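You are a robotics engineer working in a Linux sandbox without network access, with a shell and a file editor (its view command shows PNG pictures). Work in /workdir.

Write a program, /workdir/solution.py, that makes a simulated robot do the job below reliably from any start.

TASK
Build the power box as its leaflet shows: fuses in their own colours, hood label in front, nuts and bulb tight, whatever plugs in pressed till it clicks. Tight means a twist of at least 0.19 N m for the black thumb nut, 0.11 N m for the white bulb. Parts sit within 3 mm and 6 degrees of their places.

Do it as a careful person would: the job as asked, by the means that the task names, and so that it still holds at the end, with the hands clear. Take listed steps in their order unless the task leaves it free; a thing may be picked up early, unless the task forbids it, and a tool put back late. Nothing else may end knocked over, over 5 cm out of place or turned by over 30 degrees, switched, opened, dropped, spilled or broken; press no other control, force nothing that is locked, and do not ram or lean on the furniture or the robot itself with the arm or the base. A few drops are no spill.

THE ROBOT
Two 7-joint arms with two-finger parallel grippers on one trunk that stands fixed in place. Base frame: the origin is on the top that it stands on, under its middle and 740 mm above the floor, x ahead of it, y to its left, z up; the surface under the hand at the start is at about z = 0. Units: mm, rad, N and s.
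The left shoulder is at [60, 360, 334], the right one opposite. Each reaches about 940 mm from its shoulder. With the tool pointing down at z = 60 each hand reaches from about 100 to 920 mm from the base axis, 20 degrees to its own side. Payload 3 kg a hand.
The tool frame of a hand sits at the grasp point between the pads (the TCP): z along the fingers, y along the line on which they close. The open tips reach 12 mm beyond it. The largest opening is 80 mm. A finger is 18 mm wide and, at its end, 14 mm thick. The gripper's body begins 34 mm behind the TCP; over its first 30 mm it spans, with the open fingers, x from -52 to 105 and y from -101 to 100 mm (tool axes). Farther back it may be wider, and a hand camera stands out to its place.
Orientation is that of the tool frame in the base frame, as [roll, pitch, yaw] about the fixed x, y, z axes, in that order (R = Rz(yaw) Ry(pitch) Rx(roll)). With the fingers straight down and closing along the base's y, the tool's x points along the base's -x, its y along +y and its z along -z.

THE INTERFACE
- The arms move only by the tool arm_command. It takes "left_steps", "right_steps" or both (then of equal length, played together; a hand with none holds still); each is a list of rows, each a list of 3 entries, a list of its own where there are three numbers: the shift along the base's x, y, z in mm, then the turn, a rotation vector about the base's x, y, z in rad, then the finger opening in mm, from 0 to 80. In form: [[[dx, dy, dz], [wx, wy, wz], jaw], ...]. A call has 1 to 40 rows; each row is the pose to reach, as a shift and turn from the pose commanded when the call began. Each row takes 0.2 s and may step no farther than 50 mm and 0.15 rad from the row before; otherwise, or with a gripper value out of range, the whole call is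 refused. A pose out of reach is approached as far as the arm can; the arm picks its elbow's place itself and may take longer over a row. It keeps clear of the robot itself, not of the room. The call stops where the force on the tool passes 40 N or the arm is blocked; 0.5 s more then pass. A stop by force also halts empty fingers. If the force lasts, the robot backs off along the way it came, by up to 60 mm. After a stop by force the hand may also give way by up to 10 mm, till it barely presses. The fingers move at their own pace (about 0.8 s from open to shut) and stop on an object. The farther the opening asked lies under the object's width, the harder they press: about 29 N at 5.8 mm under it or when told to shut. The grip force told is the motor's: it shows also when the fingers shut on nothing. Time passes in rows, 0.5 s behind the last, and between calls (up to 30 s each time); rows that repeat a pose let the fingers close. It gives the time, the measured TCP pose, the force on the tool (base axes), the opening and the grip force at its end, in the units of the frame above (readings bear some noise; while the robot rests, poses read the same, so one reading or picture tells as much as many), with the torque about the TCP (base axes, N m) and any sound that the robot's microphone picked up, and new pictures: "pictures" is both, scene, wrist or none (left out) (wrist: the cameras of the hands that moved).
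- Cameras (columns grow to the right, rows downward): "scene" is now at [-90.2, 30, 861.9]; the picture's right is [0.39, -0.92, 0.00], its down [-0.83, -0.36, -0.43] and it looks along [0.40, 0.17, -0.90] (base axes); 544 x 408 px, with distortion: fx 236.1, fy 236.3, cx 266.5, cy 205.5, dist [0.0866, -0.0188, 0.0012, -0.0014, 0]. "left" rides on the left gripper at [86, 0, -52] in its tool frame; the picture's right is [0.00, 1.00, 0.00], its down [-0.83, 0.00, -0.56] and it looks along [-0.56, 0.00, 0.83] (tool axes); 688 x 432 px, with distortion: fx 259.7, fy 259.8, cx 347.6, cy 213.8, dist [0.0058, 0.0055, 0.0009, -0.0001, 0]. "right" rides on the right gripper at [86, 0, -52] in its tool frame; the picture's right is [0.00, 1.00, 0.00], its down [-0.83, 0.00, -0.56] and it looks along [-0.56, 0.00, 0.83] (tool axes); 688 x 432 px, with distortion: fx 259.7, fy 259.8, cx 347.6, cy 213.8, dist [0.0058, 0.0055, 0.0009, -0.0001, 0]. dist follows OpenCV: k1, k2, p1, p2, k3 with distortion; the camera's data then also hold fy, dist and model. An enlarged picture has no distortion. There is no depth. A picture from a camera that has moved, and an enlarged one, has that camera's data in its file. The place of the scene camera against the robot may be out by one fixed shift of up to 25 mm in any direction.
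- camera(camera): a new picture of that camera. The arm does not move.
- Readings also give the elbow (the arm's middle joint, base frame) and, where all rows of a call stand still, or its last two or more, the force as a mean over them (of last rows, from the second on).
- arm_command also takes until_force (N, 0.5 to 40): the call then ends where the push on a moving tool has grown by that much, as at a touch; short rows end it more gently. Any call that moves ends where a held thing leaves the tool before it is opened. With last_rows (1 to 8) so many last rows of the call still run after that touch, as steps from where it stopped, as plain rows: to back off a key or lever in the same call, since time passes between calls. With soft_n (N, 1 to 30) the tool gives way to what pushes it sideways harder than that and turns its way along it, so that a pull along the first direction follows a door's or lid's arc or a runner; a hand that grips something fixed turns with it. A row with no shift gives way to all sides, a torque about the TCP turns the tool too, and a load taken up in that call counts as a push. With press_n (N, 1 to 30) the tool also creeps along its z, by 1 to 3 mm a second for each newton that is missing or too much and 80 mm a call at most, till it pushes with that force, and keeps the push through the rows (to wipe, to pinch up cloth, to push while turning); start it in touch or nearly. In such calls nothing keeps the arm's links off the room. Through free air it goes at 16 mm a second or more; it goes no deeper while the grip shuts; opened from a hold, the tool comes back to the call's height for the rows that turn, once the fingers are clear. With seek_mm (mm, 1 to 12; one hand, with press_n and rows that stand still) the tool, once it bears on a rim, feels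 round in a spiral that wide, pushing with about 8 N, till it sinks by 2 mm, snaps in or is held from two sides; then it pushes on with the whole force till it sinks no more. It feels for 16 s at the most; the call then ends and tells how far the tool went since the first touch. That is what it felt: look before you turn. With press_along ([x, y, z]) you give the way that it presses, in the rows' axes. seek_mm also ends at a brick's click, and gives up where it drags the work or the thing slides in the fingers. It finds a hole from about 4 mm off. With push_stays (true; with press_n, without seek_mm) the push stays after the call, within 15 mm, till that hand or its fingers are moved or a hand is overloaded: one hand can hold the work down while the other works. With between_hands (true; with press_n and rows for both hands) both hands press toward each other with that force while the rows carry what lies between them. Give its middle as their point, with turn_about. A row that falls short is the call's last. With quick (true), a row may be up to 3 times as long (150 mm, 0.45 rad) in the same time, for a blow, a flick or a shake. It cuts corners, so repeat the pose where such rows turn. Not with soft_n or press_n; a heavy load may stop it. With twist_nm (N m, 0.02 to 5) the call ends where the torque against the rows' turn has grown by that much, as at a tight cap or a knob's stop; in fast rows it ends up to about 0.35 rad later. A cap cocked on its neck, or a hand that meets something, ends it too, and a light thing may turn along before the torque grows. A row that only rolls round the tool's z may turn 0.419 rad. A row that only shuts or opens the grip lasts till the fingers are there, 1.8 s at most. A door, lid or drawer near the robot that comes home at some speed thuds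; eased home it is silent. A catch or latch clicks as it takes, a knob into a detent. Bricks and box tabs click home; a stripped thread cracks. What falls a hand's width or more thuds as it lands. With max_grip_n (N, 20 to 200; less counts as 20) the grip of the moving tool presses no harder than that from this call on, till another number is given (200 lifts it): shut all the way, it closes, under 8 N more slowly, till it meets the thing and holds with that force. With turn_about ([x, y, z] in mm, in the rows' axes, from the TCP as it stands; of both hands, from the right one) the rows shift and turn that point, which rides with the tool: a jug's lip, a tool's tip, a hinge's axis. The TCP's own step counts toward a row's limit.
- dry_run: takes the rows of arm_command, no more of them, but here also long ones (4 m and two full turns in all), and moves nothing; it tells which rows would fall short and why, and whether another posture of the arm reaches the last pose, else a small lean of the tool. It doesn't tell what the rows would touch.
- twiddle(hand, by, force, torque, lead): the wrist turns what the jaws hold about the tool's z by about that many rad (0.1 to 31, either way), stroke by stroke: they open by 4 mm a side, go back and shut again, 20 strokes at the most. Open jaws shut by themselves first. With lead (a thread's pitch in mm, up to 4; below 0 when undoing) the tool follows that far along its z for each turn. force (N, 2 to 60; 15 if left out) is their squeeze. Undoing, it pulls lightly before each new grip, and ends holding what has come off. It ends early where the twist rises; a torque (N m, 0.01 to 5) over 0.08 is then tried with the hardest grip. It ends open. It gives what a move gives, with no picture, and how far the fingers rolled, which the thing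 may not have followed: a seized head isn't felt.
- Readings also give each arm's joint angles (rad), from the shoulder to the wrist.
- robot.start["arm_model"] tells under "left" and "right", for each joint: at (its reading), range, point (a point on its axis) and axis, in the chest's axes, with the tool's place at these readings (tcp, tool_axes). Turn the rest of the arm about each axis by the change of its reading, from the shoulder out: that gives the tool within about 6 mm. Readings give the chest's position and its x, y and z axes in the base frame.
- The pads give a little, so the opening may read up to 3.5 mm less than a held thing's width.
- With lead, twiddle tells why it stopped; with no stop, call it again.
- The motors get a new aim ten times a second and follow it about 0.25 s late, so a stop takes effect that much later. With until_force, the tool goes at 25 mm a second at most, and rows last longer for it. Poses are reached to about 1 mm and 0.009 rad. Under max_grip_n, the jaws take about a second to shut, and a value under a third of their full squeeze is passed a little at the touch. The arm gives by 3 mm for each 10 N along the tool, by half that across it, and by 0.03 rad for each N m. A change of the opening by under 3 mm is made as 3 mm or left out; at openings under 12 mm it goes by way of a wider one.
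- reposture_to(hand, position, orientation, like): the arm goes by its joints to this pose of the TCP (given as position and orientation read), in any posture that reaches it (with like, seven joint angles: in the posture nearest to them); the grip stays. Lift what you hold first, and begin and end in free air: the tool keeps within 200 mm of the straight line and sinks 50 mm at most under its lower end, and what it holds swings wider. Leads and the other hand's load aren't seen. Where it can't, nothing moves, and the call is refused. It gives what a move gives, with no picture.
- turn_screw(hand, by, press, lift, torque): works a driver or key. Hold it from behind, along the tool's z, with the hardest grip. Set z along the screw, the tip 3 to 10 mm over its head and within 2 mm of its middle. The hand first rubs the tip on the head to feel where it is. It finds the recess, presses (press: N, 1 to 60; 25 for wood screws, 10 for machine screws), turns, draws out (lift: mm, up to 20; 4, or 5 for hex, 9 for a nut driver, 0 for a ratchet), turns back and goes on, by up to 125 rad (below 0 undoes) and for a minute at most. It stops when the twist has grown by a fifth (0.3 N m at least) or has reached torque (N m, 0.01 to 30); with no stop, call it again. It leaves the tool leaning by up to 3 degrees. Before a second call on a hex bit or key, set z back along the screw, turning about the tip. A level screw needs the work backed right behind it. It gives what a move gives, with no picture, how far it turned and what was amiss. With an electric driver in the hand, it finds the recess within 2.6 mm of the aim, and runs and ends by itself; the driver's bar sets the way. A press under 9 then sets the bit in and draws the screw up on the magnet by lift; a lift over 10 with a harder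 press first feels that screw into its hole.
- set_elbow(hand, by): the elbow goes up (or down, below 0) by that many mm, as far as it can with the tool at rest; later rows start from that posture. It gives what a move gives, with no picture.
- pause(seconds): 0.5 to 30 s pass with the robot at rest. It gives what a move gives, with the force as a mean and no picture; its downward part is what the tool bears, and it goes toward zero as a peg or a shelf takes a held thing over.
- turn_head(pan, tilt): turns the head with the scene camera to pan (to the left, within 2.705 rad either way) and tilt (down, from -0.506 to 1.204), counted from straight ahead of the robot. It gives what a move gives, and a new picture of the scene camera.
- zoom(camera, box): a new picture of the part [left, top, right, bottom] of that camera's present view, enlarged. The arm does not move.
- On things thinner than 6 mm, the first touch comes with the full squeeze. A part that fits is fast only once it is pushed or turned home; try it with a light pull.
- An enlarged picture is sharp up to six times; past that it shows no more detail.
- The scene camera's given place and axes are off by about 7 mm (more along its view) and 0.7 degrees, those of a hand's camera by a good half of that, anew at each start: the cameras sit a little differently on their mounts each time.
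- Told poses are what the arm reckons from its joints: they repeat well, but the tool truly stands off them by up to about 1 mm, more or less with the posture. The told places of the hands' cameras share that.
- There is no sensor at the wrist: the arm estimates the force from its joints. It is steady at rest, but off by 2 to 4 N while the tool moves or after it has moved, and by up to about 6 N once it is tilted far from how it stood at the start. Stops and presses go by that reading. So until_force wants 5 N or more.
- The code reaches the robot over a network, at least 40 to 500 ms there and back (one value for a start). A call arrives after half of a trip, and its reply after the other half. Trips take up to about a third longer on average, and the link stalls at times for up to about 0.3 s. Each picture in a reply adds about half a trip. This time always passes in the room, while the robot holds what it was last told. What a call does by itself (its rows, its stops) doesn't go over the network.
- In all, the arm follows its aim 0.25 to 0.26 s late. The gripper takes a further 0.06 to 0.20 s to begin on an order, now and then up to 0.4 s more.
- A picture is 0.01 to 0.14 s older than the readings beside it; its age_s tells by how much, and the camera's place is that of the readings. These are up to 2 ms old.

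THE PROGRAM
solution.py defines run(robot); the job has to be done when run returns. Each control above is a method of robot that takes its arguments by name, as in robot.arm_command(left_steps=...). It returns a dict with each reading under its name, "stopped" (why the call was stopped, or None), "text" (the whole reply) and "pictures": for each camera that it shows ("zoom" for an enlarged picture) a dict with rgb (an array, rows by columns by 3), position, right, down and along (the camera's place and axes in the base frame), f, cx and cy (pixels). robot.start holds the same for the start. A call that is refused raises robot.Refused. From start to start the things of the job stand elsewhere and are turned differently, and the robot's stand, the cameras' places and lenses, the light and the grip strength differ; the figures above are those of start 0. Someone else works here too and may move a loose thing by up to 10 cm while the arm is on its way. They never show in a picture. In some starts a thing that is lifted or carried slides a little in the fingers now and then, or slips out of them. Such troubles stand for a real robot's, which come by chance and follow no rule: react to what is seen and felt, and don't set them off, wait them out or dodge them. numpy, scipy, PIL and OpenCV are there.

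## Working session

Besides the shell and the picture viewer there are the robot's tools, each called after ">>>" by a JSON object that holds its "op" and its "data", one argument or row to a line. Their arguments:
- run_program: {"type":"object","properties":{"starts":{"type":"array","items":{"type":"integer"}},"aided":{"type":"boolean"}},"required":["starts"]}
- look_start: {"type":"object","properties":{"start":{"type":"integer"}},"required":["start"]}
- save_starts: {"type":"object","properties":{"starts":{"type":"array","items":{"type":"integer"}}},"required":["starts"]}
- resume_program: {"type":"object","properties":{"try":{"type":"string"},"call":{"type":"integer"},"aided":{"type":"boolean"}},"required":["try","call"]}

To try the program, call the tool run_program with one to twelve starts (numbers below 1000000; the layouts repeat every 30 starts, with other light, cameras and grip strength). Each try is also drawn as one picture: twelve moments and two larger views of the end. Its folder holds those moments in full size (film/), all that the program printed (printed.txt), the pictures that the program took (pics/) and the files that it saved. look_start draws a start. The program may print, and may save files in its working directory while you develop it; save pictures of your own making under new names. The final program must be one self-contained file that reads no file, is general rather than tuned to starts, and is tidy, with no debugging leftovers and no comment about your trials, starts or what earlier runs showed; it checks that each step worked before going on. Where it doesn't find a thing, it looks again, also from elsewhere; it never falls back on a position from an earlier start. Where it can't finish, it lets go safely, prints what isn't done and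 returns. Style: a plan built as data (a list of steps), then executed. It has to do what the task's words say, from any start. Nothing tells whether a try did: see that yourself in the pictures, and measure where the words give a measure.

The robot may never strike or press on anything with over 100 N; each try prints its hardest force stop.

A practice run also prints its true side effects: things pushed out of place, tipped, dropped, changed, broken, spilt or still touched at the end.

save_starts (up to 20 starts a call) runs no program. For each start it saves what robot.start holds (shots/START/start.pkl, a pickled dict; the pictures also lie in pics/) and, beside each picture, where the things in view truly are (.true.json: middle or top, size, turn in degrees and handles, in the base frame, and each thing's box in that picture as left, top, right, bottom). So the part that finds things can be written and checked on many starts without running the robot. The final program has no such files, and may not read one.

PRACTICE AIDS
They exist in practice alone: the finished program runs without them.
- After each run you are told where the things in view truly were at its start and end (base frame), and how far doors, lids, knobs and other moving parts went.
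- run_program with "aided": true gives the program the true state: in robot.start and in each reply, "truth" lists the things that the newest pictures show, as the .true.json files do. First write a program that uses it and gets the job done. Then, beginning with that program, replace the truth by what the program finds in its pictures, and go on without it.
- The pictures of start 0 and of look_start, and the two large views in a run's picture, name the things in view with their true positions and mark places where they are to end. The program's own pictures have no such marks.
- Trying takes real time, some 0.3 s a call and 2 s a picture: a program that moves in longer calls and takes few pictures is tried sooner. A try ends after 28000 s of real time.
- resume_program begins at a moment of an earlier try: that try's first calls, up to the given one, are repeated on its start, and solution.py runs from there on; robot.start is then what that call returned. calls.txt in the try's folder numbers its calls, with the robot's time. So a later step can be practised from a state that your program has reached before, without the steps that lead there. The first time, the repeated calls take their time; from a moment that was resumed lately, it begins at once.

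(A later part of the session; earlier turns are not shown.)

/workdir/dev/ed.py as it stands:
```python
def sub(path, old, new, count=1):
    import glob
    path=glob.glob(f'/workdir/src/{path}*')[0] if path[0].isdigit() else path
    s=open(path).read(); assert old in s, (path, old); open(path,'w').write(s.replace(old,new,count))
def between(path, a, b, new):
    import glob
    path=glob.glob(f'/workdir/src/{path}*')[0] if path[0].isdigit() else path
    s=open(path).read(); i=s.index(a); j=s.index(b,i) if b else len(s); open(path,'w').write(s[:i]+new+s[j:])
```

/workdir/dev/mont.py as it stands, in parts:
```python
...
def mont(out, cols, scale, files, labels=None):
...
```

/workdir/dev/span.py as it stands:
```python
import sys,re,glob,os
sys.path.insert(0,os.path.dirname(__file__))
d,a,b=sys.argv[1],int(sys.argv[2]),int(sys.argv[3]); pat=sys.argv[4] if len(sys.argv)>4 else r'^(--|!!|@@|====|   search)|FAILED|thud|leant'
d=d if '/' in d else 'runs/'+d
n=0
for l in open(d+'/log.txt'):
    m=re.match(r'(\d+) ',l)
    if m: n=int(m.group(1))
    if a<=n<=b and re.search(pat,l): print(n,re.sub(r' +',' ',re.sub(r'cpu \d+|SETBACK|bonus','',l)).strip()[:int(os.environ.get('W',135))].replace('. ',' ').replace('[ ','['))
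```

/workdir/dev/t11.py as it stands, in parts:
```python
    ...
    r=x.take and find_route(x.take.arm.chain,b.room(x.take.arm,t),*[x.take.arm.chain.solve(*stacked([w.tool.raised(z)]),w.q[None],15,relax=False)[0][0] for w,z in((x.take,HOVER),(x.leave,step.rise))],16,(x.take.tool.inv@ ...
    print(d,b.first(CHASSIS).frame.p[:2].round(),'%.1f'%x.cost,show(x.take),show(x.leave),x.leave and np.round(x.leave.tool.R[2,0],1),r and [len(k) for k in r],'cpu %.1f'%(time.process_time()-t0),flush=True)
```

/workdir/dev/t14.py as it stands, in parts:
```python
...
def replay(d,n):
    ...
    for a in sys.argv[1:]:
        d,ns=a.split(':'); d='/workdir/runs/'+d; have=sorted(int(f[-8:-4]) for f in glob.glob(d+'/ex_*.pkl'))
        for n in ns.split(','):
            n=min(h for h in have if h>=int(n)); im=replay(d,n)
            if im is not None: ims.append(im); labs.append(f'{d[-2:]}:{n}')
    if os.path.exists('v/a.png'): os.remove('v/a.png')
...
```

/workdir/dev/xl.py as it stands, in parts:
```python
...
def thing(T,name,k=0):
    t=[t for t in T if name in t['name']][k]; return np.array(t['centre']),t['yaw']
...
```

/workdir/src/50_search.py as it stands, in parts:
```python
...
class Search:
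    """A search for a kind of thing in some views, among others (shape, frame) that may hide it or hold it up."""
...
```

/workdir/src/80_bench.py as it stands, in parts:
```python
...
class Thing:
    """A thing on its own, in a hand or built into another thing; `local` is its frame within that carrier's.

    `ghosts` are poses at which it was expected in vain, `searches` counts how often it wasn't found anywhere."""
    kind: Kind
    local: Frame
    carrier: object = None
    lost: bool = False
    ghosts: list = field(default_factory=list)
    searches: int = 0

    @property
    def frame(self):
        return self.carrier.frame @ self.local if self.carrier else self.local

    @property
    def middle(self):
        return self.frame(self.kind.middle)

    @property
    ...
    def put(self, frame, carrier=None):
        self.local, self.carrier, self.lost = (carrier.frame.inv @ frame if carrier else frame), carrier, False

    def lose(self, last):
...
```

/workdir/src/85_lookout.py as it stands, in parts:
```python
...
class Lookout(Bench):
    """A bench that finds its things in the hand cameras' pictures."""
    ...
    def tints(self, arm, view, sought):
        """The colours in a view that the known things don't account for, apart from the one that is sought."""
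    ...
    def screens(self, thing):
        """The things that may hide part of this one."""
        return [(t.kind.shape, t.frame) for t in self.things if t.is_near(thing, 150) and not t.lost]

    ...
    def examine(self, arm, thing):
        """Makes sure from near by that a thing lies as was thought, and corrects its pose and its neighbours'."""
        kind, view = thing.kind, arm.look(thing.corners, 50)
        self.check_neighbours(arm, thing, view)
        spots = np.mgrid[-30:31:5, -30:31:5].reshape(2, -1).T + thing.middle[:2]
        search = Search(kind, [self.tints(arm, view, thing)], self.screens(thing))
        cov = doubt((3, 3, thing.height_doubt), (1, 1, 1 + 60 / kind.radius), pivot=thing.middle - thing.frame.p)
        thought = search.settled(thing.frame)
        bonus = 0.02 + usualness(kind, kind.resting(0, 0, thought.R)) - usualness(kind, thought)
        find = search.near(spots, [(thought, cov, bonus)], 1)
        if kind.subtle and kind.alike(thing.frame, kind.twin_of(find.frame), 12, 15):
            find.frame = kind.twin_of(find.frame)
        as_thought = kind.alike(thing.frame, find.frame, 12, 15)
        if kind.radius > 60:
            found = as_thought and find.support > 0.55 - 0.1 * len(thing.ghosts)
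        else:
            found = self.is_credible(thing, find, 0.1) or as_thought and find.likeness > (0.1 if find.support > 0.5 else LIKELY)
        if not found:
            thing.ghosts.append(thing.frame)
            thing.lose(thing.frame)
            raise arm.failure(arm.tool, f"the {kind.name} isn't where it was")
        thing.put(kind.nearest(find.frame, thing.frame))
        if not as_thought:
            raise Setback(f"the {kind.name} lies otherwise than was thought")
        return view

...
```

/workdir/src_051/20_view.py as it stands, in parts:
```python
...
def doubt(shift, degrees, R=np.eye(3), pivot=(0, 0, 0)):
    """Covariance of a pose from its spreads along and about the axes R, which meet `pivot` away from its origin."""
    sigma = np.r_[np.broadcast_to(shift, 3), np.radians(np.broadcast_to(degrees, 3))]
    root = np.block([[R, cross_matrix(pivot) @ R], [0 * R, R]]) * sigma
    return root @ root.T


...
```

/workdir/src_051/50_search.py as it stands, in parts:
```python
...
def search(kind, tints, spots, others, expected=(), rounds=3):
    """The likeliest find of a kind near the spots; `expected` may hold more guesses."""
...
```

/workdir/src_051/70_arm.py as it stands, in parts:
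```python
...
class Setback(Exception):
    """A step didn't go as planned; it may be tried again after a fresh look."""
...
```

```bash
cd /workdir; cat src/70_arm*
```

```text
# ---------------------------------------------------------------------------
# The arms
# ---------------------------------------------------------------------------

PARKINGS = np.array([(heading, 0.05, 0, 1.85, 0, 1.25, 0) for heading in (-2.2, -2.4, -2.6)])


class Setback(Exception):
    """A step didn't go as planned; it may be tried again after a fresh look."""

    toll = 1


class Jam(Setback):
    """A part won't come loose, which isn't worth many tries."""

    toll = 14


class Balk(Setback):
    """The robot refused a move."""


def listed(values):
    return [float(v) for v in values]


class Arm:
    """One arm with its gripper and camera. `readings` is shared by both arms and kept up to date."""

    def __init__(self, robot, readings, side):
        self.robot, self.readings, self.side = robot, readings, side
        chest = Frame(readings["chest position"], np.array(readings["chest axes"]).T)
        self.chain = Chain(readings["arm_model"][side], chest)
        self.lens = View(readings["pictures"][side])
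        self.mount, self.correction = self.tool.inv @ self.lens.told, Frame()
        self.parking, self.parked = PARKINGS[0], False
        self.jaw, self.load, self.clicked, self.failures = 80.0, None, False, []

    @property
    def tool(self):
        angles = self.readings[f"{self.side}_orientation"]
        return Frame(self.readings[f"{self.side}_position"], Rotation.from_euler("xyz", angles).as_matrix())

    frame = tool

    @property
    def q(self):
        return np.array(self.readings[f"{self.side}_joint angles"])

    @property
    def opening(self):
        return self.readings[f"{self.side}_gripper_width"]

    @property
    def twist(self):
        """The torque against a clockwise turn, seen from above."""
        return self.readings[f"{self.side}_wrist_torque"][2]

    @property
    def camera(self):
        """The camera's frame within the tool's."""
        return self.mount @ self.correction

    @property
    def holds(self):
        """The hold that it has on its load."""
        return Holds(self.load.kind, [(self.load.local.inv, self.opening + JAW_ROOM, 0)])

    def choose_parking(self, workplace):
        """Will wait in the posture that leaves the most room above these points."""
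        self.parking = max(PARKINGS, key=lambda q: min(Room(None, self.chain.rods(q[None])).berth(workplace[None] + 200 * Z)[0], 150))

    def reluctance(self, tool):
        """A cost for a pose near one at which something has gone wrong."""
        steps = [other.step_to(tool) for other in self.failures]
        return sum(6 * np.exp(-4 * step[3:] @ step[3:]) for step in steps if np.linalg.norm(step[:2]) < 25)

    def failure(self, tool, why):
        self.failures.append(tool)
        return Setback(why)

    def order(self, control, **arguments):
        """Works a control; returns why it was stopped, if it was."""
        try:
            reply = getattr(self.robot, control)(**arguments)
        except self.robot.Refused as refusal:
            raise Balk(f"the robot refused a move ({refusal})") from None
        self.readings.update(reply)
        self.clicked |= "snap" in str(reply.get("heard"))
        if "out of reach" in reply["text"]:
            self.failures.append(self.tool)
        stopped = reply["stopped"] or ""
        if self.load and (self.opening < 1.5 or "left the tool" in stopped):
            thing, self.load = self.load, None
            thing.lose(thing.kind.resting(*thing.middle[:2], thing.frame.R))
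            raise Setback(f"the {thing.kind.name} slipped out of the fingers")
        return stopped

    def rows(self, steps, **options):
        rows = [[listed(step[:3]), listed(step[3:]), float(self.jaw)] for step in steps]
        return self.order("arm_command", **{f"{self.side}_steps": rows}, **options)

    def glide(self, goal, stride=40, **options):
        """Moves in a straight line, by at most `stride` mm a row."""
        step = self.tool.step_to(goal)
        count = int(np.clip(np.ceil(max(np.linalg.norm(step[:3]) / stride, np.linalg.norm(step[3:]) / 0.12)), 1, 40))
        return self.rows([step * (k + 1) / count for k in range(count)], **options)

    def follow(self, places):
        """Moves the tool through places that lie close together, without turning it."""
        if len(places):
            stopped = self.rows([np.r_[place - self.tool.p, 0, 0, 0] for place in places])
            if stopped or np.linalg.norm(self.tool.p - places[-1]) > 12:
                raise Setback("the arm didn't get where it was sent")

    def is_at(self, goal, mm):
        return self.tool.is_near(goal, mm, 3)

    def move(self, goal):
        """Glides through free air, and makes sure that it gets there."""
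        for _ in range(2):
            if self.glide(goal):
                break
            if self.is_at(goal, 4):
                return
        raise self.failure(goal, "the arm didn't get where it was sent")

    def settle(self, goal):
        """Makes up for the little by which the arm misses a pose."""
        for _ in range(2):
            if not self.is_at(goal, 0.45):
                self.glide(goal)

    def feel(self, goal, stride=5, force=6):
        """Glides until it touches something, and tells whether it did; a touch counts when it is felt twice at the same place."""
        for _ in range(5):
            start = self.tool.p
            if not self.glide(goal, stride, until_force=force):
                if self.is_at(goal, 3):
                    return False
                raise self.failure(goal, "the arm didn't get where it was sent")
            if np.linalg.norm(self.tool.p - start) < 1.5:
                break
        return True

    def close_in(self, start, goal):
        """Takes the open fingers over the last stretch to a hold."""
        self.settle(start)
        if self.feel(goal, 10, 8) and not self.is_at(goal, 2):
            raise self.failure(goal, "the fingers met something")
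        self.settle(goal)

    def grasp(self, thing):
        """Shuts the fingers, which stand open around a thing, and makes it the load; tells whether they got it."""
        jaw, across = self.jaw, self.tool.R[:, 1]
        self.set_jaw(0)
        if abs(self.opening + JAW_ROOM - jaw) > 4.5:
            self.set_jaw(jaw)
            return False
        thing.put(thing.frame.shifted(across * (across @ (self.tool.p - thing.middle))), self)
        self.load = thing
        return True

    def let_loose(self):
        self.load = None
        self.set_jaw(self.opening + JAW_ROOM + 0.5)

    def press(self, force, aside=(0, 0), rows=5, **options):
        """Pushes straight down with a force, and shifts sideways by so many mm as it does."""
        steps = [np.r_[aside, np.zeros(4)] * (k + 1) / rows for k in range(rows)]
        return self.rows(steps, press_n=force, press_along=[0, 0, -1], **options)

    def roll(self, angle, jaw, **options):
        """Sets the jaws, then rolls the tool about its own axis; returns why it was stopped, if it was."""
        self.jaw, shares = jaw, np.linspace(0, 1, 2 + int(abs(angle) / 0.39))
        return self.rows([np.r_[0, 0, 0, share * angle * self.tool.R[:, 2]] for share in shares], **options)

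    def roll_back(self, start, jaw):
        self.roll(self.tool.step_to(start)[3:] @ self.tool.R[:, 2], jaw)
        if not self.is_at(start, 1.2):
            self.settle(start)

    def set_jaw(self, opening):
        self.jaw = np.clip(opening, 0, 80)
        self.rows([np.zeros(6)])

    def reposture(self, q):
        """Goes by the joints to a posture; tells whether the robot found a way."""
        goal = self.chain.pose(q)
        try:
            stopped = self.order("reposture_to", hand=self.side, position=listed(goal.p), like=listed(q),
                                 orientation=listed(Rotation.from_matrix(goal.R).as_euler("xyz")))
        except Balk:
            return False
        self.parked = False
        if stopped or not self.is_at(goal, 12):
            raise Setback("the arm didn't get where it was sent")
        return True

    def swing(self, q):
        """Goes to a posture, in stages where the robot finds no way there at once."""
        for _ in range(5):
            if self.reposture(q):
                return
            if self.tool.is_near(self.chain.pose(q), 50, 15) and np.abs(q - self.q).max() < 0.5:
                return self.move(self.chain.pose(q))
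            if not any(self.reposture(self.q + share * (q - self.q)) for share in (0.5, 0.3, 0.7, 0.15)):
                break
        raise Balk("the robot finds no way there")

    def zoom(self, low, high):
        """An enlarged picture that holds at least the pixels between the two corners."""
        size = self.lens.size
        half = size / 2 * np.clip(((high - low) / size).max(), 1 / 6, 1)
        middle = np.clip((low + high) / 2, half, size - half)
        box = [int(round(v)) for v in (*(middle - half), *(middle + half))]
        return self.robot.zoom(camera=self.side, box=box)["pictures"]["zoom"]

    def fingers(self):
        return [(FINGER, self.tool @ frame) for frame in finger_frames(self.opening)]

    def view(self, picture):
        view = View(picture, self.correction)
        view.screens = self.fingers()
        return view

    def look(self, points, border=12):
        """A view of these points, with so many mm around them."""
        self.lens.frame = self.tool @ self.camera
        pixels = np.clip(self.lens.project(points), 0, self.lens.size)
        pad = border * self.lens.focal[0] / max(self.lens.depth(points).mean(), 60)
        return self.view(self.zoom(pixels.min(0) - pad, pixels.max(0) + pad))

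    def panorama(self, tiles):
        """The camera's whole view, put together from tiles x tiles enlarged pictures."""
        size, picture = self.lens.size * tiles, None
        for corner in itertools.product(range(tiles), repeat=2):
            low = self.lens.size * corner / tiles
            tile = self.zoom(low - 3, low + self.lens.size / tiles + 3)
            focal = self.lens.focal[0] * tiles
            picture = picture or dict(tile, rgb=np.zeros((*size[::-1], 3), np.uint8), f=focal, fy=focal,
                                      cx=(size[0] - 1) / 2, cy=(size[1] - 1) / 2)
            scale = focal / tile["f"]
            warp = np.c_[scale * np.eye(2), (size - 1) / 2 - scale * np.array([tile["cx"], tile["cy"]])]
            cv2.warpAffine(tile["rgb"], warp, tuple(size), picture["rgb"], borderMode=cv2.BORDER_TRANSPARENT)
        return self.view(picture)

    def calibrate(self):
        """Finds where the camera truly sits on the gripper from pictures of the fingers."""
        pairs = []
        for opening in (80, 16):
            self.set_jaw(opening)
            lines = finger_lines(self.opening)
            for points in np.split(self.tool(lines.points), 2 if opening > 40 else 1):
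                view = self.look(points, 10)
                view.frame, view.screens = self.tool.inv @ view.told, []
                pairs.append((lines, view))
        fit = fit_edges(pairs, Frame(), doubt(4.5, 0.35))
        if fit.support > 0.6:
            self.correction = self.mount.inv @ fit.frame.inv @ self.mount
        return fit.support > 0.6

    def facing(self, eye, target, bearing):
        """The tool pose that aims the camera from `eye` at `target`, with the fingers toward the bearing."""
        along = unit(np.subtract(target, eye))
        right = unit(np.cross(about(Z, bearing)[:, 0], along))
        return Frame(eye, np.c_[right, np.cross(along, right), along]) @ self.camera.inv
```

```bash
cd /workdir; ls runs/054_start211 | grep -v '^ex_\|^re_' | head -20; for s in 211 210 206; do echo == $s; ls runs/054_start$s/ex_*.pkl | sed 's/.*ex_//; s/.pkl//' | tail -28 | tr '\n' ' '; echo; grep -v '^done' runs/054_start$s/printed.txt | cut -c1-110 | uniq -c | tail -8; done; cat dev/harness.py | head -120
```

```text
calls.txt
film
film.png
log.txt
pics
printed.txt
s
s0042_check_neighbours_chassis.jpg
s0042_check_neighbours_rack.jpg
s0042_search_cell.jpg
s0045_reach_for_cell.jpg
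s0053_check_hold_cell.jpg
s0056_check_hold_cell.jpg
s0057_check_host_chassis.jpg
s0060_enter_chassis.jpg
s0068_inspect_chassis.jpg
s0069_inspect_cell.jpg
s0080_check_neighbours_cell.jpg
s0080_check_neighbours_rack.jpg
s0080_search_cell.jpg
== 211
0811 0820 0855 0891 0924 0927 0993 1024 1068 1114 1161 1208 1253 1299 1337 1357 1378 1400 1422 1442 1483 1503 1524 1550 1592 1627 1659 1695 
      1 FAILED 332 cell 4 into its well
      1 FAILED 607 cell 6 into its well
      1 FAILED 1332 contact plate over the studs
      1 FAILED 1469 thumb nut 1 onto its stud
      1 FAILED 1585 thumb nut 2 onto its stud
      1 built 16 calls 1763
== 210
0748 0754 0767 0780 0786 0790 0796 0843 0847 0861 0906 0975 0980 1023 1065 1125 1166 1211 1253 1256 1259 1286 1319 1347 1447 1557 1594 1628 
      1 FAILED 791 relay into its socket
      1 FAILED 1271 charger board into its slot
      1 built 16 calls 1698
== 206
0979 1019 1043 1132 1157 1171 1177 1275 1310 1362 1383 1406 1419 1434 1451 1455 1470 1553 1570 1581 1595 1677 1681 1686 1696 1700 1775 1797 
      1 FAILED 960 charger board into its slot
      1 FAILED 1798 bulb into LAMP
      1 built 16 calls 1800
"""development harness: logs calls, saves / restores state"""
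from tr import *
import warnings; warnings.filterwarnings('ignore',message='Gimbal')
import resource, core, time, gzip, copyreg, io, builtins, traceback
KN={k.name:k for k in vars(core).values() if isinstance(k,Kind)}
D=np.array([1,1,1,57.3,57.3,57.3])
class Spy:
    def __init__(s,robot,n0=0):
        s._r=robot; s.n=n0; s.start=robot.start; s.Refused=robot.Refused; s.log=open('log.txt','w',buffering=1); G['spy']=s
    def __getattr__(s,name):
        f=getattr(s._r,name)
        def call(**k):
            s.n+=1
            a={x:(y if 'steps' not in x else '%dx(%.1f %.1f %.1f r%.1f j%.0f)'%(len(y),*y[-1][0],57.3*np.linalg.norm(y[-1][1]),y[-1][2])) for x,y in k.items() if x not in('like','orientation','position','press_along','turn_about')}
            try: r=f(**k)
            except s.Refused as e: s.n-=1; log(s.n,name[:6],k.get('hand'),np.round(k.get('position',0)),'REFUSED',str(e)[:60]); raise
            side=k.get('hand') or ('left' if 'left_steps' in k else 'right')
            if name!='zoom' and side+'_position' in r:
                known=('time_s','left_','right_','chest','head ','left joints','right joints','stops so far')
                rest=['touch' if 'changed by as much' in l else l for l in r['text'].split('\n') if l and not l.startswith(known)]
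                log(s.n,name[:6],side[0],' '.join(str(y) if 'steps' in x else f'{x}={y:.3g}' for x,y in a.items() if x!='hand'),'-> t',r['time_s'],*r[side+'_position'],'F',*r[side+'_contact_force'],'w',r[side+'_gripper_width'],r[side+'_grip_force'],*rest,
                    'Tz',r[side+'_wrist_torque'][2],*(['q',*r[side+'_joint angles']] if name=='reposture_to' else []))
            return r
        return call
G={}
def log(*a):
    if 'spy' in G: print(*a,file=G['spy'].log)
    elif G.get('echo'): print(*a)
class Pk(pickle.Pickler):
    def persistent_id(s,o):
        if isinstance(o,Kind) and o.name in KN: return o.name
        if isinstance(o,Spy): return 'spy'
        if isinstance(o,Relief): return 'rgb'
        if isinstance(o,np.ndarray) and o.ndim==3 and o.dtype==np.uint8: return 'rgb'
class Un(pickle.Unpickler):
    def persistent_load(s,p): return G.get('spy') if p=='spy' else None if p=='rgb' else KN[p]
def save(b,name):
    with gzip.open(f'state_{name}.pkl','wb',1) as f: Pk(f).dump((G['spy'].n,b))
    log('== state',name,'call',G['spy'].n)
def restore(robot,path):
    spy=Spy(robot) if robot else None; n,b=Un(gzip.open(path)).load()
    if spy: spy.n=n
    b.reliefs={}; b.__dict__.setdefault('expected',10)
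    for a in b.arms:
        if not hasattr(a,'parking'):
            a.choose_parking(b.first(CHASSIS).corners); a.parked&=a.parking[0]==-2.2
    if robot: b.arms[0].readings.update({k:v for k,v in robot.start.items() if k.startswith(('left_','right_'))})
    return b
def snap(view,items,label):
    if 'spy' in G: os.makedirs('s',exist_ok=True); cv2.imwrite('s%04d_%s.jpg'%(G['spy'].n,label.replace(' ','')),draw(view,items),[1,85])
def wrap(cls,name):
    def deco(g):
        f=getattr(cls,name); setattr(cls,name,lambda *a,**k:g(f,*a,**k))
    return deco
def keep(name,obj):
    if 'spy' in G and G.get('keep'):
        with gzip.open('k%04d_%s.pkl'%(G['spy'].n,name.replace(' ','')),'wb',1) as f: pickle.dump(obj,f)
@wrap(Lookout,'refit')
def _(f,b,t,views,*covs):
    old=t.frame; G['fits']=[]; ok=f(b,t,views,*covs); who=sys._getframe(2).f_code.co_name
    log('   fit',who,t.kind.name,' '.join('%.2f'%x.support for x in G['fits']),'n%d'%G['fits'][0].shown,np.round(np.r_[t.frame(t.kind.middle)-old(t.kind.middle),old.step_to(t.frame)[3:]*57.3],1),'' if ok else 'FAILED')
    if who!='examine': snap(views[-1],[(t.kind.shape,t.frame if ok else G['fits'][-1].frame)],who+'_'+t.kind.name)
    return ok
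_fe=core.fit_edges
@wrap(Handler,'comes_along')
def _(f,b,arm,h,*a):
    fits=[]
    def fe(*a): fits.append(_fe(*a)); G['v']=a[0][0][1]; return fits[-1]
    core.fit_edges=fe
    try: r=f(b,arm,h,*a)
    finally: core.fit_edges=_fe
    log('   along',h.kind.name,r,*['%.2f n%d'%(x.support,x.shown) for x in fits]); snap(G['v'],[(h.kind.shape,fits[int(r)].frame)],'along'); return r
@wrap(Lookout,'fit')
def _(f,*a):
    r=f(*a); G.setdefault('fits',[]).append(r); return r
@wrap(Search,'near')
def _(f,se,spots,expected=(),rounds=3):
    top=not G.get('in'); G['in']=True; kind=se.kind
    try: r=f(se,spots,expected,rounds)
    finally: G['in']=not top
    if top:
        log('   search',kind.name,'%.2f'%r.likeness,'s%.2f'%r.support,'b%.2f'%r.bonus,r.frame)
        if len(se.tints)==1: snap(se.tints[0].view,[(kind.shape,r.frame)],'search_'+kind.name)
    return r
core.print=lambda *a:None
@wrap(Lookout,'examine')
def _(f,b,arm,t):
    if 'spy' in G:
        with gzip.open('ex_%04d.pkl'%G['spy'].n,'wb',1) as o: Pk(o).dump((G['spy'].n,b))
        log('   examine',arm.side,b.things.index(t))
    return f(b,arm,t)
for cls,names in ((Handler,'take set_down put_aside touch free hand_over pass_on'),(Builder,'deliver screw find_again'),(Lookout,'relocate')):
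    for name in names.split():
        @wrap(cls,name)
        def _(f,b,*a,name=name):
            log('--',name,*['%s cost %.1f jaw %.0f %s'%(x.arm.side,x.cost,x.jaw,x.tool) if isinstance(x,Way) else '%s %s'%(x.kind.name,x.frame) if isinstance(x,Thing) else '' for x in a],'cpu %.0f'%time.process_time()); return f(b,*a)
@wrap(Builder,'advance')
def _(f,b,step):
    if 'spy' in G: save(b,'%04d'%G['spy'].n)
    try: return f(b,step)
    except Setback as e:
        log('!! SETBACK',e); G['sb']=G.get('sb',0)+1
        if G['sb']>G.get('maxsb',25): raise RuntimeError('too many setbacks')
        raise
def finish(b,stop=len(PLAN)):
    t0=time.time()
    try:
        while len(b.built)<stop and b.carry_out(PLAN[len(b.built)]): log('==== done',PLAN[len(b.built)-1].name)
    except Exception: traceback.print_exc(limit=-4); log(traceback.format_exc())
    b.let_go(); print('built',len(b.built),'calls',G['spy'].n,'cpu %.0f'%time.process_time(),'MB',resource.getrusage(0).ru_maxrss//1024)
def whole(robot,stop=len(PLAN)):
    b=Builder(Spy(robot)); b.survey(); finish(b,stop)
def resume(robot,path,stop=len(PLAN)): G['maxsb']=4; finish(restore(robot,path),stop)
def dropping(robot,p=0.7,first=0,stop=len(PLAN),path=None):
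    """lets parts fall over the host on purpose"""
    b=restore(robot,path) if path else Builder(Spy(robot))
    rng=np.random.default_rng(int(time.time()*1000)%2**31); G['maxsb']=10**6; seen=set(); deliver=Builder.deliver
    def dl(b,step,thing):
        if step.name not in seen and PLAN.index(step)>=first and rng.random()<p:
            arm=thing.carrier; seen.add(step.name)
```

```bash
cd /workdir; sed -n 120,200p dev/harness.py; grep -n 'search\|SETBACK\|DROP\|examine\|truth' runs/054_start211/log.txt | awk -F: '{print}' | sed -n '1,400p' | grep -n '' >/dev/null; python dev/span.py runs/054_start211 170 335 'search|SETBACK|DROP|drop' | cut -c1-150 | head -50
```

```text
            arm=thing.carrier; seen.add(step.name)
            for _ in range(4):
                off=np.r_[rng.normal(size=2)*28,rng.uniform(0,25)]
                way=b.way_to_leave(arm,b.seat(step).shifted(off+Z*(step.rise-10)),10)
                if way: break
            if way:
                b.go(way,10); log('@@ DROP',step.name,np.round(off)); pass
                t,arm.load=arm.load,None; arm.set_jaw(arm.opening+7); arm.load=t; t.put(t.frame,arm); arm.set_jaw(0); log('@@ not dropped')
        seen.add(step.name); return deliver(b,step,thing)
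    Builder.deliver=dl; core.MOVES_PER_STEP=22
    try:
        while len(b.built)<stop:
            step=PLAN[len(b.built)]
            if b.carry_out(step): log('==== done',step.name)
            else:
                log('==== FAILED',step.name); print('FAILED',G['spy'].n,step.name); b.let_go()
                spare=[t for t in b.things if t.kind is step.part and t not in b.built]
                t=([t for t in spare if t.lost or b.first(step.host).is_under(t)] or spare)[0]; t.searches=1; b.built.append(t)
                if step.part is HOOD: break
    except Exception: traceback.print_exc(limit=-4); log(traceback.format_exc())
    b.let_go(); print('built',len(b.built),'calls',G['spy'].n)
178 search cell 0.36 s0.42 b0.00 [281.9 -97.8 49.2] [-133.1 0.4 90 ]
178 !! the cell isn't where it was
181 search cell 0.55 s0.50 b-0.08 [246.5 -54.3 86.9] [19 -0.8 141.1]
185 search cell 0.58 s0.59 b-0.06 [241.6 -57.8 88.3] [172.5 24 -150.4]
190 search cell 0.57 s0.57 b-0.06 [240.8 -59.1 87.8] [169.1 26.4 -153 ]
193 search cell 0.63 s0.36 b-0.19 [257.3 -106.2 42.3] [-179.3 0.3 89.3]
193 !! the cell lies otherwise than was thought
197 search cell 0.59 s0.62 b-0.08 [262.9 -124.3 97.7] [-173.5 -1.2 144.6]
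197 !! the cell lies otherwise than was thought
209 search cell 0.60 s0.64 b-0.08 [264.1 -105.6 92.4] [-168.1 -1.6 157.8]
209 !! the cell lies otherwise than was thought
213 search cell 0.54 s0.39 b0.00 [261.1 -92.3 101.7] [-96.7 0 -180 ]
213 !! the cell lies otherwise than was thought
217 search cell 0.70 s0.55 b-0.16 [261.4 -99.4 108.6] [-139.9 4 175.3]
220 !! the cell doesn't show as it should
224 search cell 0.55 s0.51 b0.00 [265.9 -99.3 49.5] [25.4 0 -90 ]
229 search cell 0.75 s0.53 b-0.08 [263.7 -98.1 40.6] [-148.9 -32.8 71.2]
229 !! the cell lies otherwise than was thought
242 search cell 0.61 s0.36 b0.00 [256.6 -109.1 48.9] [-173.9 0 90 ]
242 !! the cell lies otherwise than was thought
246 search cell 0.62 s0.36 b0.10 [258.6 -104 48.6] [-169.6 -38 90 ]
246 !! there is too little room at the cell
250 search cell 0.69 s0.74 b-0.08 [261.7 -96 33.4] [-158.2 1 57.7]
250 !! the cell lies otherwise than was thought
255 search cell 0.72 s0.66 b-0.06 [263 -95.4 32.8] [-135.7 -28.8 51.8]
261 search cell 0.74 s0.66 b-0.06 [263.3 -95.6 33.5] [-136 -29.2 53.7]
264 search cell 0.68 s0.67 b-0.06 [261.5 -96.6 33.3] [-139.2 -28.5 54.9]
269 search cell 0.66 s0.65 b-0.06 [261.7 -97 33 ] [-138.6 -28.9 54.7]
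281 search cell 0.56 s0.77 b-0.06 [262.4 -95.4 33.4] [-138.7 -28.9 54.6]
286 search cell 0.56 s0.77 b-0.06 [262.5 -95.6 33.9] [-138.8 -29.1 54.9]
289 search cell 0.78 s0.68 b-0.06 [263 -94.9 33.5] [-136.6 -29.4 53.8]
295 search cell 0.78 s0.69 b-0.06 [263.2 -95.7 34.3] [-137.4 -30 55.9]
298 search cell 0.74 s0.82 b-0.08 [240.8 -42.1 65.8] [-139.7 -29.8 -123.3]
298 !! the cell lies otherwise than was thought
302 search cell 0.74 s0.75 b-0.08 [262.2 -95.8 33.9] [27.5 9.6 -61.1]
302 !! the cell lies otherwise than was thought
306 search cell 0.75 s0.84 b-0.08 [240.9 -42.1 66 ] [-145.7 -20.9 -120.5]
306 !! the cell lies otherwise than was thought
309 search cell 0.74 s0.84 b-0.06 [241.1 -41.9 66 ] [-78.7 -61 -170.6]
314 search cell 0.74 s0.82 b-0.06 [241.3 -42.2 65.9] [-78.4 -60.7 -171.3]
326 search cell 0.91 s0.85 b-0.06 [239.7 -43.3 66.1] [-77.2 -61.3 -171.1]
331 search cell 0.92 s0.86 b-0.06 [239.8 -43.8 66.5] [-77.8 -61 -170.7]
```

```bash
cd /workdir; python - <<'E'
import sys; sys.path.insert(0,'dev')
from ed import *
sub('80','''    `ghosts` are poses at which it was expected in vain, `searches` counts how often it wasn't found anywhere."""''',
'''    `ghosts` are poses at which it was expected in vain, `searches` counts how often it wasn't found anywhere, and
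    `sightings` are the latest views of a pose that is still in doubt."""''')
sub('80','''    searches: int = 0
''','''    searches: int = 0
    sightings: list = ()
''')
sub('80','''        self.local, self.carrier, self.lost = (carrier.frame.inv @ frame if carrier else frame), carrier, False
''','''        self.local, self.carrier, self.lost, self.sightings = (carrier.frame.inv @ frame if carrier else frame), carrier, False, ()
''')
sub('85','''search = Search(kind, [self.tints(arm, view, thing)], self.screens(thing))''','''search = Search(kind, [self.tints(arm, view, thing), *thing.sightings], self.screens(thing))''')
sub('85','''        if not as_thought:
            raise Setback(f"the {kind.name} lies otherwise''','''        if not as_thought:
            thing.sightings = search.tints[:2]
            raise Setback(f"the {kind.name} lies otherwise''')
E
cat dev/tr.py | head -30; cat dev/go.sh
cat > dev/t18.py <<'E'
"""chains examines: t18.py run:call,call ..."""
from t14 import *
import t14
prev={}
ex=Lookout.examine
def e2(b,arm,t):
    if prev and prev['k'] is t.kind:
        t.put(prev['f']); t.sightings=prev['s'] if not os.environ.get('NO') else ()
    near=Search.near
    def nr(se,*a): prev['s']=se.tints[:2]; return near(se,*a)
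    Search.near=nr
    try: return ex(b,arm,t)
    finally: Search.near=near; prev.update(k=t.kind,f=t.frame)
Lookout.examine=e2
ims=[];labs=[]
for a in sys.argv[1:]:
    prev.clear()
    d,ns=a.split(':'); d='/workdir/runs/'+d; have=sorted(int(f[-8:-4]) for f in glob.glob(d+'/ex_*.pkl'))
    for n in sorted({min(h for h in have if h>=int(n)) for n in ns.split(',')}):
        t0=time.process_time(); im=replay(d,n); print('   cpu %.1f'%(time.process_time()-t0),end='')
        if im is not None: ims.append(im); labs.append(f'{d[-2:]}:{n}')
if os.path.exists('v/a.png'): os.remove('v/a.png')
mont('v/a.png',4,.45,ims,labs)
E
ls runs/054_start211/ex_0[12]*.pkl | sed 's/.*ex_//; s/.pkl//' | tr '\n' ' '; echo; python dev/span.py runs/054_start210 690 800 'search|!!|DROP' | cut -c1-150 | head -40
```

```text
"""truth helpers"""
from core import *
KINDS={'chassis':CHASSIS,'cell':CELL,'red fuse':RED_FUSE,'blue fuse':BLUE_FUSE,'relay':RELAY,'board':BOARD,'plate':PLATE,'nut':NUT,'hood':HOOD,'plug':PLUG,'bulb':BULB}
def kind_of(n): return next(k for s,k in KINDS.items() if s in n)
def truth(s): return json.load(open(f'/workdir/shots/{s%30}/pics/000_scene.true.json'))['things']
def tframe(t):
    k=kind_of(t['name']); return k,flat(t['centre'][0],t['centre'][1],t['foot_top_z'][0],t['yaw'])
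#!/bin/bash
# go.sh [state file] [stop] : snapshots src+dev and writes the dev solution.py
S=/workdir/snap/$(date +%H%M%S); mkdir -p $S/dev $S/src; cp /workdir/src/*.py $S/src; cp /workdir/dev/{core,harness,tr,mont}.py $S/dev
if [ -z "$1" -o "$1" = - ]; then B="whole(robot,${2:-16})"; else B="resume(robot,'/workdir/$1',${2:-16})"; fi
cat > /workdir/solution.py <<F
import sys; sys.path.insert(0,'$S/dev')
from harness import *
def run(robot): $B
F
0111 0147 0166 0178 0182 0185 0190 0193 0197 0209 0213 0217 0225 0229 0242 0246 0250 0255 0261 0264 0269 0281 0286 0289 0295 0298 
691 search relay 0.79 s0.72 b-0.08 [195.8 88.7 31.8] [-98.4 47.7 -68 ]
697 search relay 0.80 s0.72 b-0.06 [196 88.7 31.7] [-127.1 -38.8 -71.1]
700 search relay 0.67 s0.49 b-0.08 [197 88.6 31.7] [-101.1 47.1 -70.3]
706 search relay 0.67 s0.48 b-0.06 [196.7 88.5 32.1] [-126.5 -40.7 -72.5]
709 search relay 0.69 s0.48 b-0.06 [196.4 90 31.6] [-125 -40 -71.5]
715 search relay 0.69 s0.49 b-0.06 [196 88.8 31.9] [-124.7 -40.6 -70.4]
718 search relay 0.75 s0.61 b-0.06 [196.3 87.4 32 ] [-125.8 -40.8 -70.4]
724 search relay 0.76 s0.62 b-0.08 [196.6 87 31.4] [-96.6 44.3 -68 ]
737 search relay 0.66 s0.64 b-0.08 [196.1 89 32.6] [-96.6 45.2 -70.2]
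743 search relay 0.66 s0.62 b-0.08 [196.2 89 32.7] [-96.3 45 -69.6]
748 search relay 0.76 s0.54 b-0.08 [196.2 88.9 33.9] [-94.5 45.5 -65.9]
754 search relay 0.76 s0.55 b-0.06 [196.4 89 34.1] [-126.6 -40.2 -68.1]
767 search relay 0.66 s0.55 b-0.08 [218.3 59 21.6] [-130.4 -45 26.5]
767 !! the relay lies otherwise than was thought
780 search relay 0.72 s0.63 b-0.06 [216.3 60.9 21.1] [-127.3 -42.9 22.7]
786 search relay 0.71 s0.64 b-0.06 [216.2 61.7 20.3] [-125.2 -41.7 20.6]
790 search relay 0.81 s0.70 b-0.08 [222.1 93.2 15.9] [-13.6 -4.7 35.6]
790 !! the relay lies otherwise than was thought
796 search charger board 0.63 s0.72 b0.10 [395.2 -140.1 5.1] [90.2 3.1 -0.1]
```

```bash
cd /workdir/dev; (NO=1 python t18.py 054_start211:185,190,193,197,209,213,217,225,229,242,246 > /tmp/no.txt 2>&1 &) ; sleep 1; python t18.py 054_start211:185,190,193,197,209,213,217,225,229,242,246 2>&1 | cut -c1-170; sleep 5; echo; cut -c1-170 /tmp/no.txt
```

```text
tart211 185 cell [246. -54.  87.] -> [241.6 -57.8  88.3] [ 172.5   24.  -150.4] 0.58 s0.59 b-0.06 ok
   cpu 1.0tart211 190 cell [242. -58.  88.] -> [240.7 -59.4  88.6] [ 169.4   26.  -153.4] 0.62 s0.60 b-0.06 ok
   cpu 1.6tart211 193 cell [241. -59.  88.] -> [240.9 -58.8  86.7] [ 169.4   26.7 -151.6] 0.62 s0.55 b-0.08 ok
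   cpu 2.3tart211 197 cell [ 257. -106.   42.] -> [262.4 -96.3  33.6] [-157.7    1.    58. ] 0.78 s0.75 b-0.08  was thought
   cpu 2.4tart211 209 cell [ 263. -124.   98.] -> [262.7 -96.1  33.4] [-145.6  -17.6   56.1] 0.82 s0.72 b-0.06 ok
   cpu 2.4tart211 213 cell [ 264. -106.   92.] -> [262.6 -96.   33.7] [-145.7  -17.8   56.4] 0.86 s0.74 b-0.06 ok
   cpu 2.4tart211 217 cell [261. -92. 102.] -> [241.2 -43.5  68. ] [-145.6  -17.7 -124.1] 0.87 s0.75 b-0.08  was thought
   cpu 2.4tart211 225 cell [258. -86.  20.] -> [241.3 -43.8  68.4] [-160.8    5.5 -123.1] 0.87 s0.80 b-0.07 ok
   cpu 2.4tart211 229 cell [266. -99.  49.] -> [241.4 -43.7  68.8] [-160.6    5.1 -123.3] 0.86 s0.80 b-0.08 ok
   cpu 2.3tart211 242 cell [264. -98.  41.] -> [262.6 -94.5  32.5] [-160.5    5.4   57.1] 0.78 s0.69 b-0.09  was thought
   cpu 2.3tart211 246 cell [ 257. -109.   49.] -> [262.8 -95.3  33.4] [-102.2  -52.9   29.5] 0.79 s0.70 b-0.06 ok
   cpu 2.3

tart211 185 cell [246. -54.  87.] -> [241.6 -57.8  88.3] [ 172.5   24.  -150.4] 0.58 s0.59 b-0.06 ok
   cpu 0.9tart211 190 cell [242. -58.  88.] -> [239.5 -60.4  88.3] [ 170.9   26.2 -153.7] 0.63 s0.58 b-0.06 ok
   cpu 0.9tart211 193 cell [241. -59.  88.] -> [ 253.3 -107.    48.8] [-179.8   -0.    90. ] 0.60 s0.35 b0.00  was thought
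   cpu 1.0tart211 197 cell [ 257. -106.   42.] -> [260.5 -98.1  49. ] [-162.   -0.   90.] 0.65 s0.44 b0.00  was thought
   cpu 1.0tart211 209 cell [ 263. -124.   98.] -> [241.  -43.5  67.2] [-156.8   -1.  -121. ] 0.84 s0.70 b-0.08  was thought
   cpu 0.9tart211 213 cell [ 264. -106.   92.] -> [241.  -42.9  67.2] [-161.2    6.6 -121.2] 0.87 s0.74 b-0.08 ok
   cpu 1.0tart211 217 cell [261. -92. 102.] -> [241.3 -43.5  67.9] [-160.4    5.5 -122. ] 0.87 s0.73 b-0.07 ok
   cpu 1.0tart211 225 cell [258. -86.  20.] -> [262.2 -94.5  32.2] [-161.1    5.6   56.6] 0.77 s0.69 b-0.09  was thought
   cpu 0.9tart211 229 cell [266. -99.  49.] -> [262.9 -94.2  33.7] [-137.4  -29.5   54.2] 0.82 s0.67 b-0.06 ok
   cpu 1.0tart211 242 cell [264. -98.  41.] -> [262.9 -95.3  32.8] [-136.1  -29.1   52.1] 0.73 s0.67 b-0.06 ok
   cpu 0.9tart211 246 cell [ 257. -109.   49.] -> [262.6 -97.1  33.5] [-137.   -29.    52.9] 0.84 s0.78 b-0.06 ok
   cpu 0.9
```

```bash
cd /workdir; grep -h 'along' runs/05[2-5]_*/log.txt | awk '{print $3,$4,$5,$6,$7}' | sort | awk '{printf "%s %s/%s | ", substr($1,1,1),$2,$4}'; echo; grep -c '' runs/052_start203/log.txt; grep -n 'along\|!!' runs/052_start203/log.txt | cut -c1-120 | tail -20; cat runs/055_start143/printed.txt | head -20; grep -l along runs/0[34]*/log.txt | tr '\n' ' ' | cut -c1-1500
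```

```text
F 0.00/0.00 | F 0.00/0.00 | F 0.00/0.00 | F 0.08/0.12 | F 0.27/0.18 | F 0.35/0.17 | F 0.49/0.25 | F 0.49/0.11 | F 0.50/0.29 | F 0.52/0.21 | F 0.53/0.20 | F 0.54/0.38 | F 0.56/0.34 | F 0.57/0.45 | F 0.57/0.22 | F 0.57/0.23 | F 0.58/0.22 | F 0.58/0.31 | F 0.58/0.36 | F 0.58/0.24 | F 0.58/0.38 | F 0.59/0.22 | F 0.59/0.33 | F 0.59/0.40 | F 0.60/0.27 | F 0.60/0.41 | F 0.60/0.39 | F 0.61/0.43 | F 0.61/0.41 | F 0.61/0.40 | F 0.62/0.27 | F 0.62/0.29 | F 0.62/0.25 | F 0.63/0.33 | F 0.63/0.34 | F 0.63/0.24 | F 0.63/0.43 | F 0.63/0.39 | F 0.64/0.36 | F 0.64/0.34 | F 0.64/0.33 | F 0.64/0.23 | F 0.64/0.33 | F 0.64/0.39 | F 0.64/0.43 | F 0.64/0.44 | F 0.65/0.37 | F 0.65/0.26 | F 0.65/0.56 | F 0.65/0.40 | F 0.65/0.42 | F 0.66/0.38 | F 0.66/0.42 | F 0.66/0.42 | F 0.66/0.46 | F 0.66/0.23 | F 0.67/0.40 | F 0.67/0.39 | F 0.67/0.51 | F 0.67/0.43 | F 0.67/0.37 | F 0.68/0.69 | F 0.68/0.41 | F 0.68/0.17 | F 0.69/0.50 | F 0.71/0.38 | F 0.71/0.42 | F 0.71/0.36 | F 0.71/0.55 | F 0.71/0.57 | F 0.71/0.23 | F 0.72/0.39 | F 0.72/0.32 | F 0.73/0.24 | F 0.74/0.49 | F 0.75/0.37 | F 0.78/0.43 | F 0.78/0.40 | F 0.81/0.26 | T 0.19/0.62 | T 0.47/0.58 | T 0.76/0.89 | p False/n452 | s False/n147 | s False/n239 | s True/n0 | 
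2240
1799:!! SETBACK the thumb nut is out of reach
1808:!! SETBACK the thumb nut is out of reach
1817:!! SETBACK the thumb nut is out of reach
1826:!! SETBACK the thumb nut is out of reach
1835:!! SETBACK the thumb nut is out of reach
1844:!! SETBACK the thumb nut is out of reach
1853:!! SETBACK the thumb nut is out of reach
1862:!! SETBACK the thumb nut is out of reach
1871:!! SETBACK the thumb nut is out of reach
1880:!! SETBACK the thumb nut is out of reach
1889:!! SETBACK the thumb nut is out of reach
1898:!! SETBACK the thumb nut is out of reach
1907:!! SETBACK the thumb nut is out of reach
1916:!! SETBACK the thumb nut is out of reach
1925:!! SETBACK the thumb nut is out of reach
1963:!! SETBACK the hood slipped out of the fingers
2001:   along chassis False 0.00 n0 0.00 n0
2049:   along rack False 0.64 n250 0.39 n242
2105:!! SETBACK the bulb slipped out of the fingers
2140:!! SETBACK the bulb isn't where it was
[]
Traceback (most recent call last):
  File "solution.py", line 7, in run
    print([(w.arm.side,round(w.cost,1)) for w in ways]); way=easiest(ways); arm=way.arm
                                                                                ^^^^^^^
AttributeError: 'NoneType' object has no attribute 'arm'
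runs/030_start6/log.txt runs/043_start143/log.txt runs/044_start143/log.txt 
```

```bash
cd /workdir; grep -n 'along' runs/05[2-5]_*/log.txt | grep -E ' 0\.(0|1|2)[0-9] n[0-9]+ |True|0.68 n[0-9]+ 0.69' | cut -c1-120; grep -n 'along\|!!' runs/044_start143/log.txt | cut -c1-110 | head -30; cat runs/055_start143/printed.txt | head -3
```

```text
runs/052_start10/log.txt:2741:   along chassis False 0.00 n0 0.00 n0
runs/052_start10/log.txt:2802:   along chassis False 0.00 n0 0.00 n0
runs/052_start17/log.txt:1128:   along leaflet True 0.76 n78 0.89 n66
runs/052_start17/log.txt:1838:   along bulb stand True 0.00 n0 0.71 n88
runs/052_start203/log.txt:1097:   along rack True 0.47 n129 0.58 n139
runs/052_start203/log.txt:1118:   along rack True 0.19 n180 0.62 n175
runs/052_start203/log.txt:2001:   along chassis False 0.00 n0 0.00 n0
runs/052_start28/log.txt:1280:   along chassis False 0.68 n1048 0.69 n1046
runs/054_start211/log.txt:961:   along rack False 0.27 n207 0.18 n166
runs/054_start214/log.txt:953:   along rack False 0.08 n135 0.12 n130
20:   along rack True 0.44 n283 0.65 n276
58:   along rack True 0.40 n432 0.86 n168
63:!! SETBACK the blue fuse was stuck in the rack
79:!! SETBACK the blue fuse lies otherwise than was thought
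95:   along rack True 0.44 n301 0.68 n292
128:   along rack True 0.44 n192 0.57 n162
133:!! SETBACK the blue fuse was stuck in the rack
157:   along rack True 0.51 n377 0.68 n358
170:!! SETBACK the blue fuse lies otherwise than was thought
181:!! SETBACK the blue fuse lies otherwise than was thought
[]
Traceback (most recent call last):
## Context 7
Simulation runs elsewhere; up to 12 starts run in parallel (my program ~300 MB each -> use <=10). A batch takes ~45-60 min.
Wrist Tz noise +-0.08; nut torque rises 0.7 Nm/rad, fingers slip at ~0.35. twiddle replaced by own strokes + measured proof. dev/ctx.sh RUN = setbacks with context, dev/stat.py RUNS = support statistics.
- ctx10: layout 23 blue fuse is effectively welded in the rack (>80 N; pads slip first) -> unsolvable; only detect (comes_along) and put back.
```

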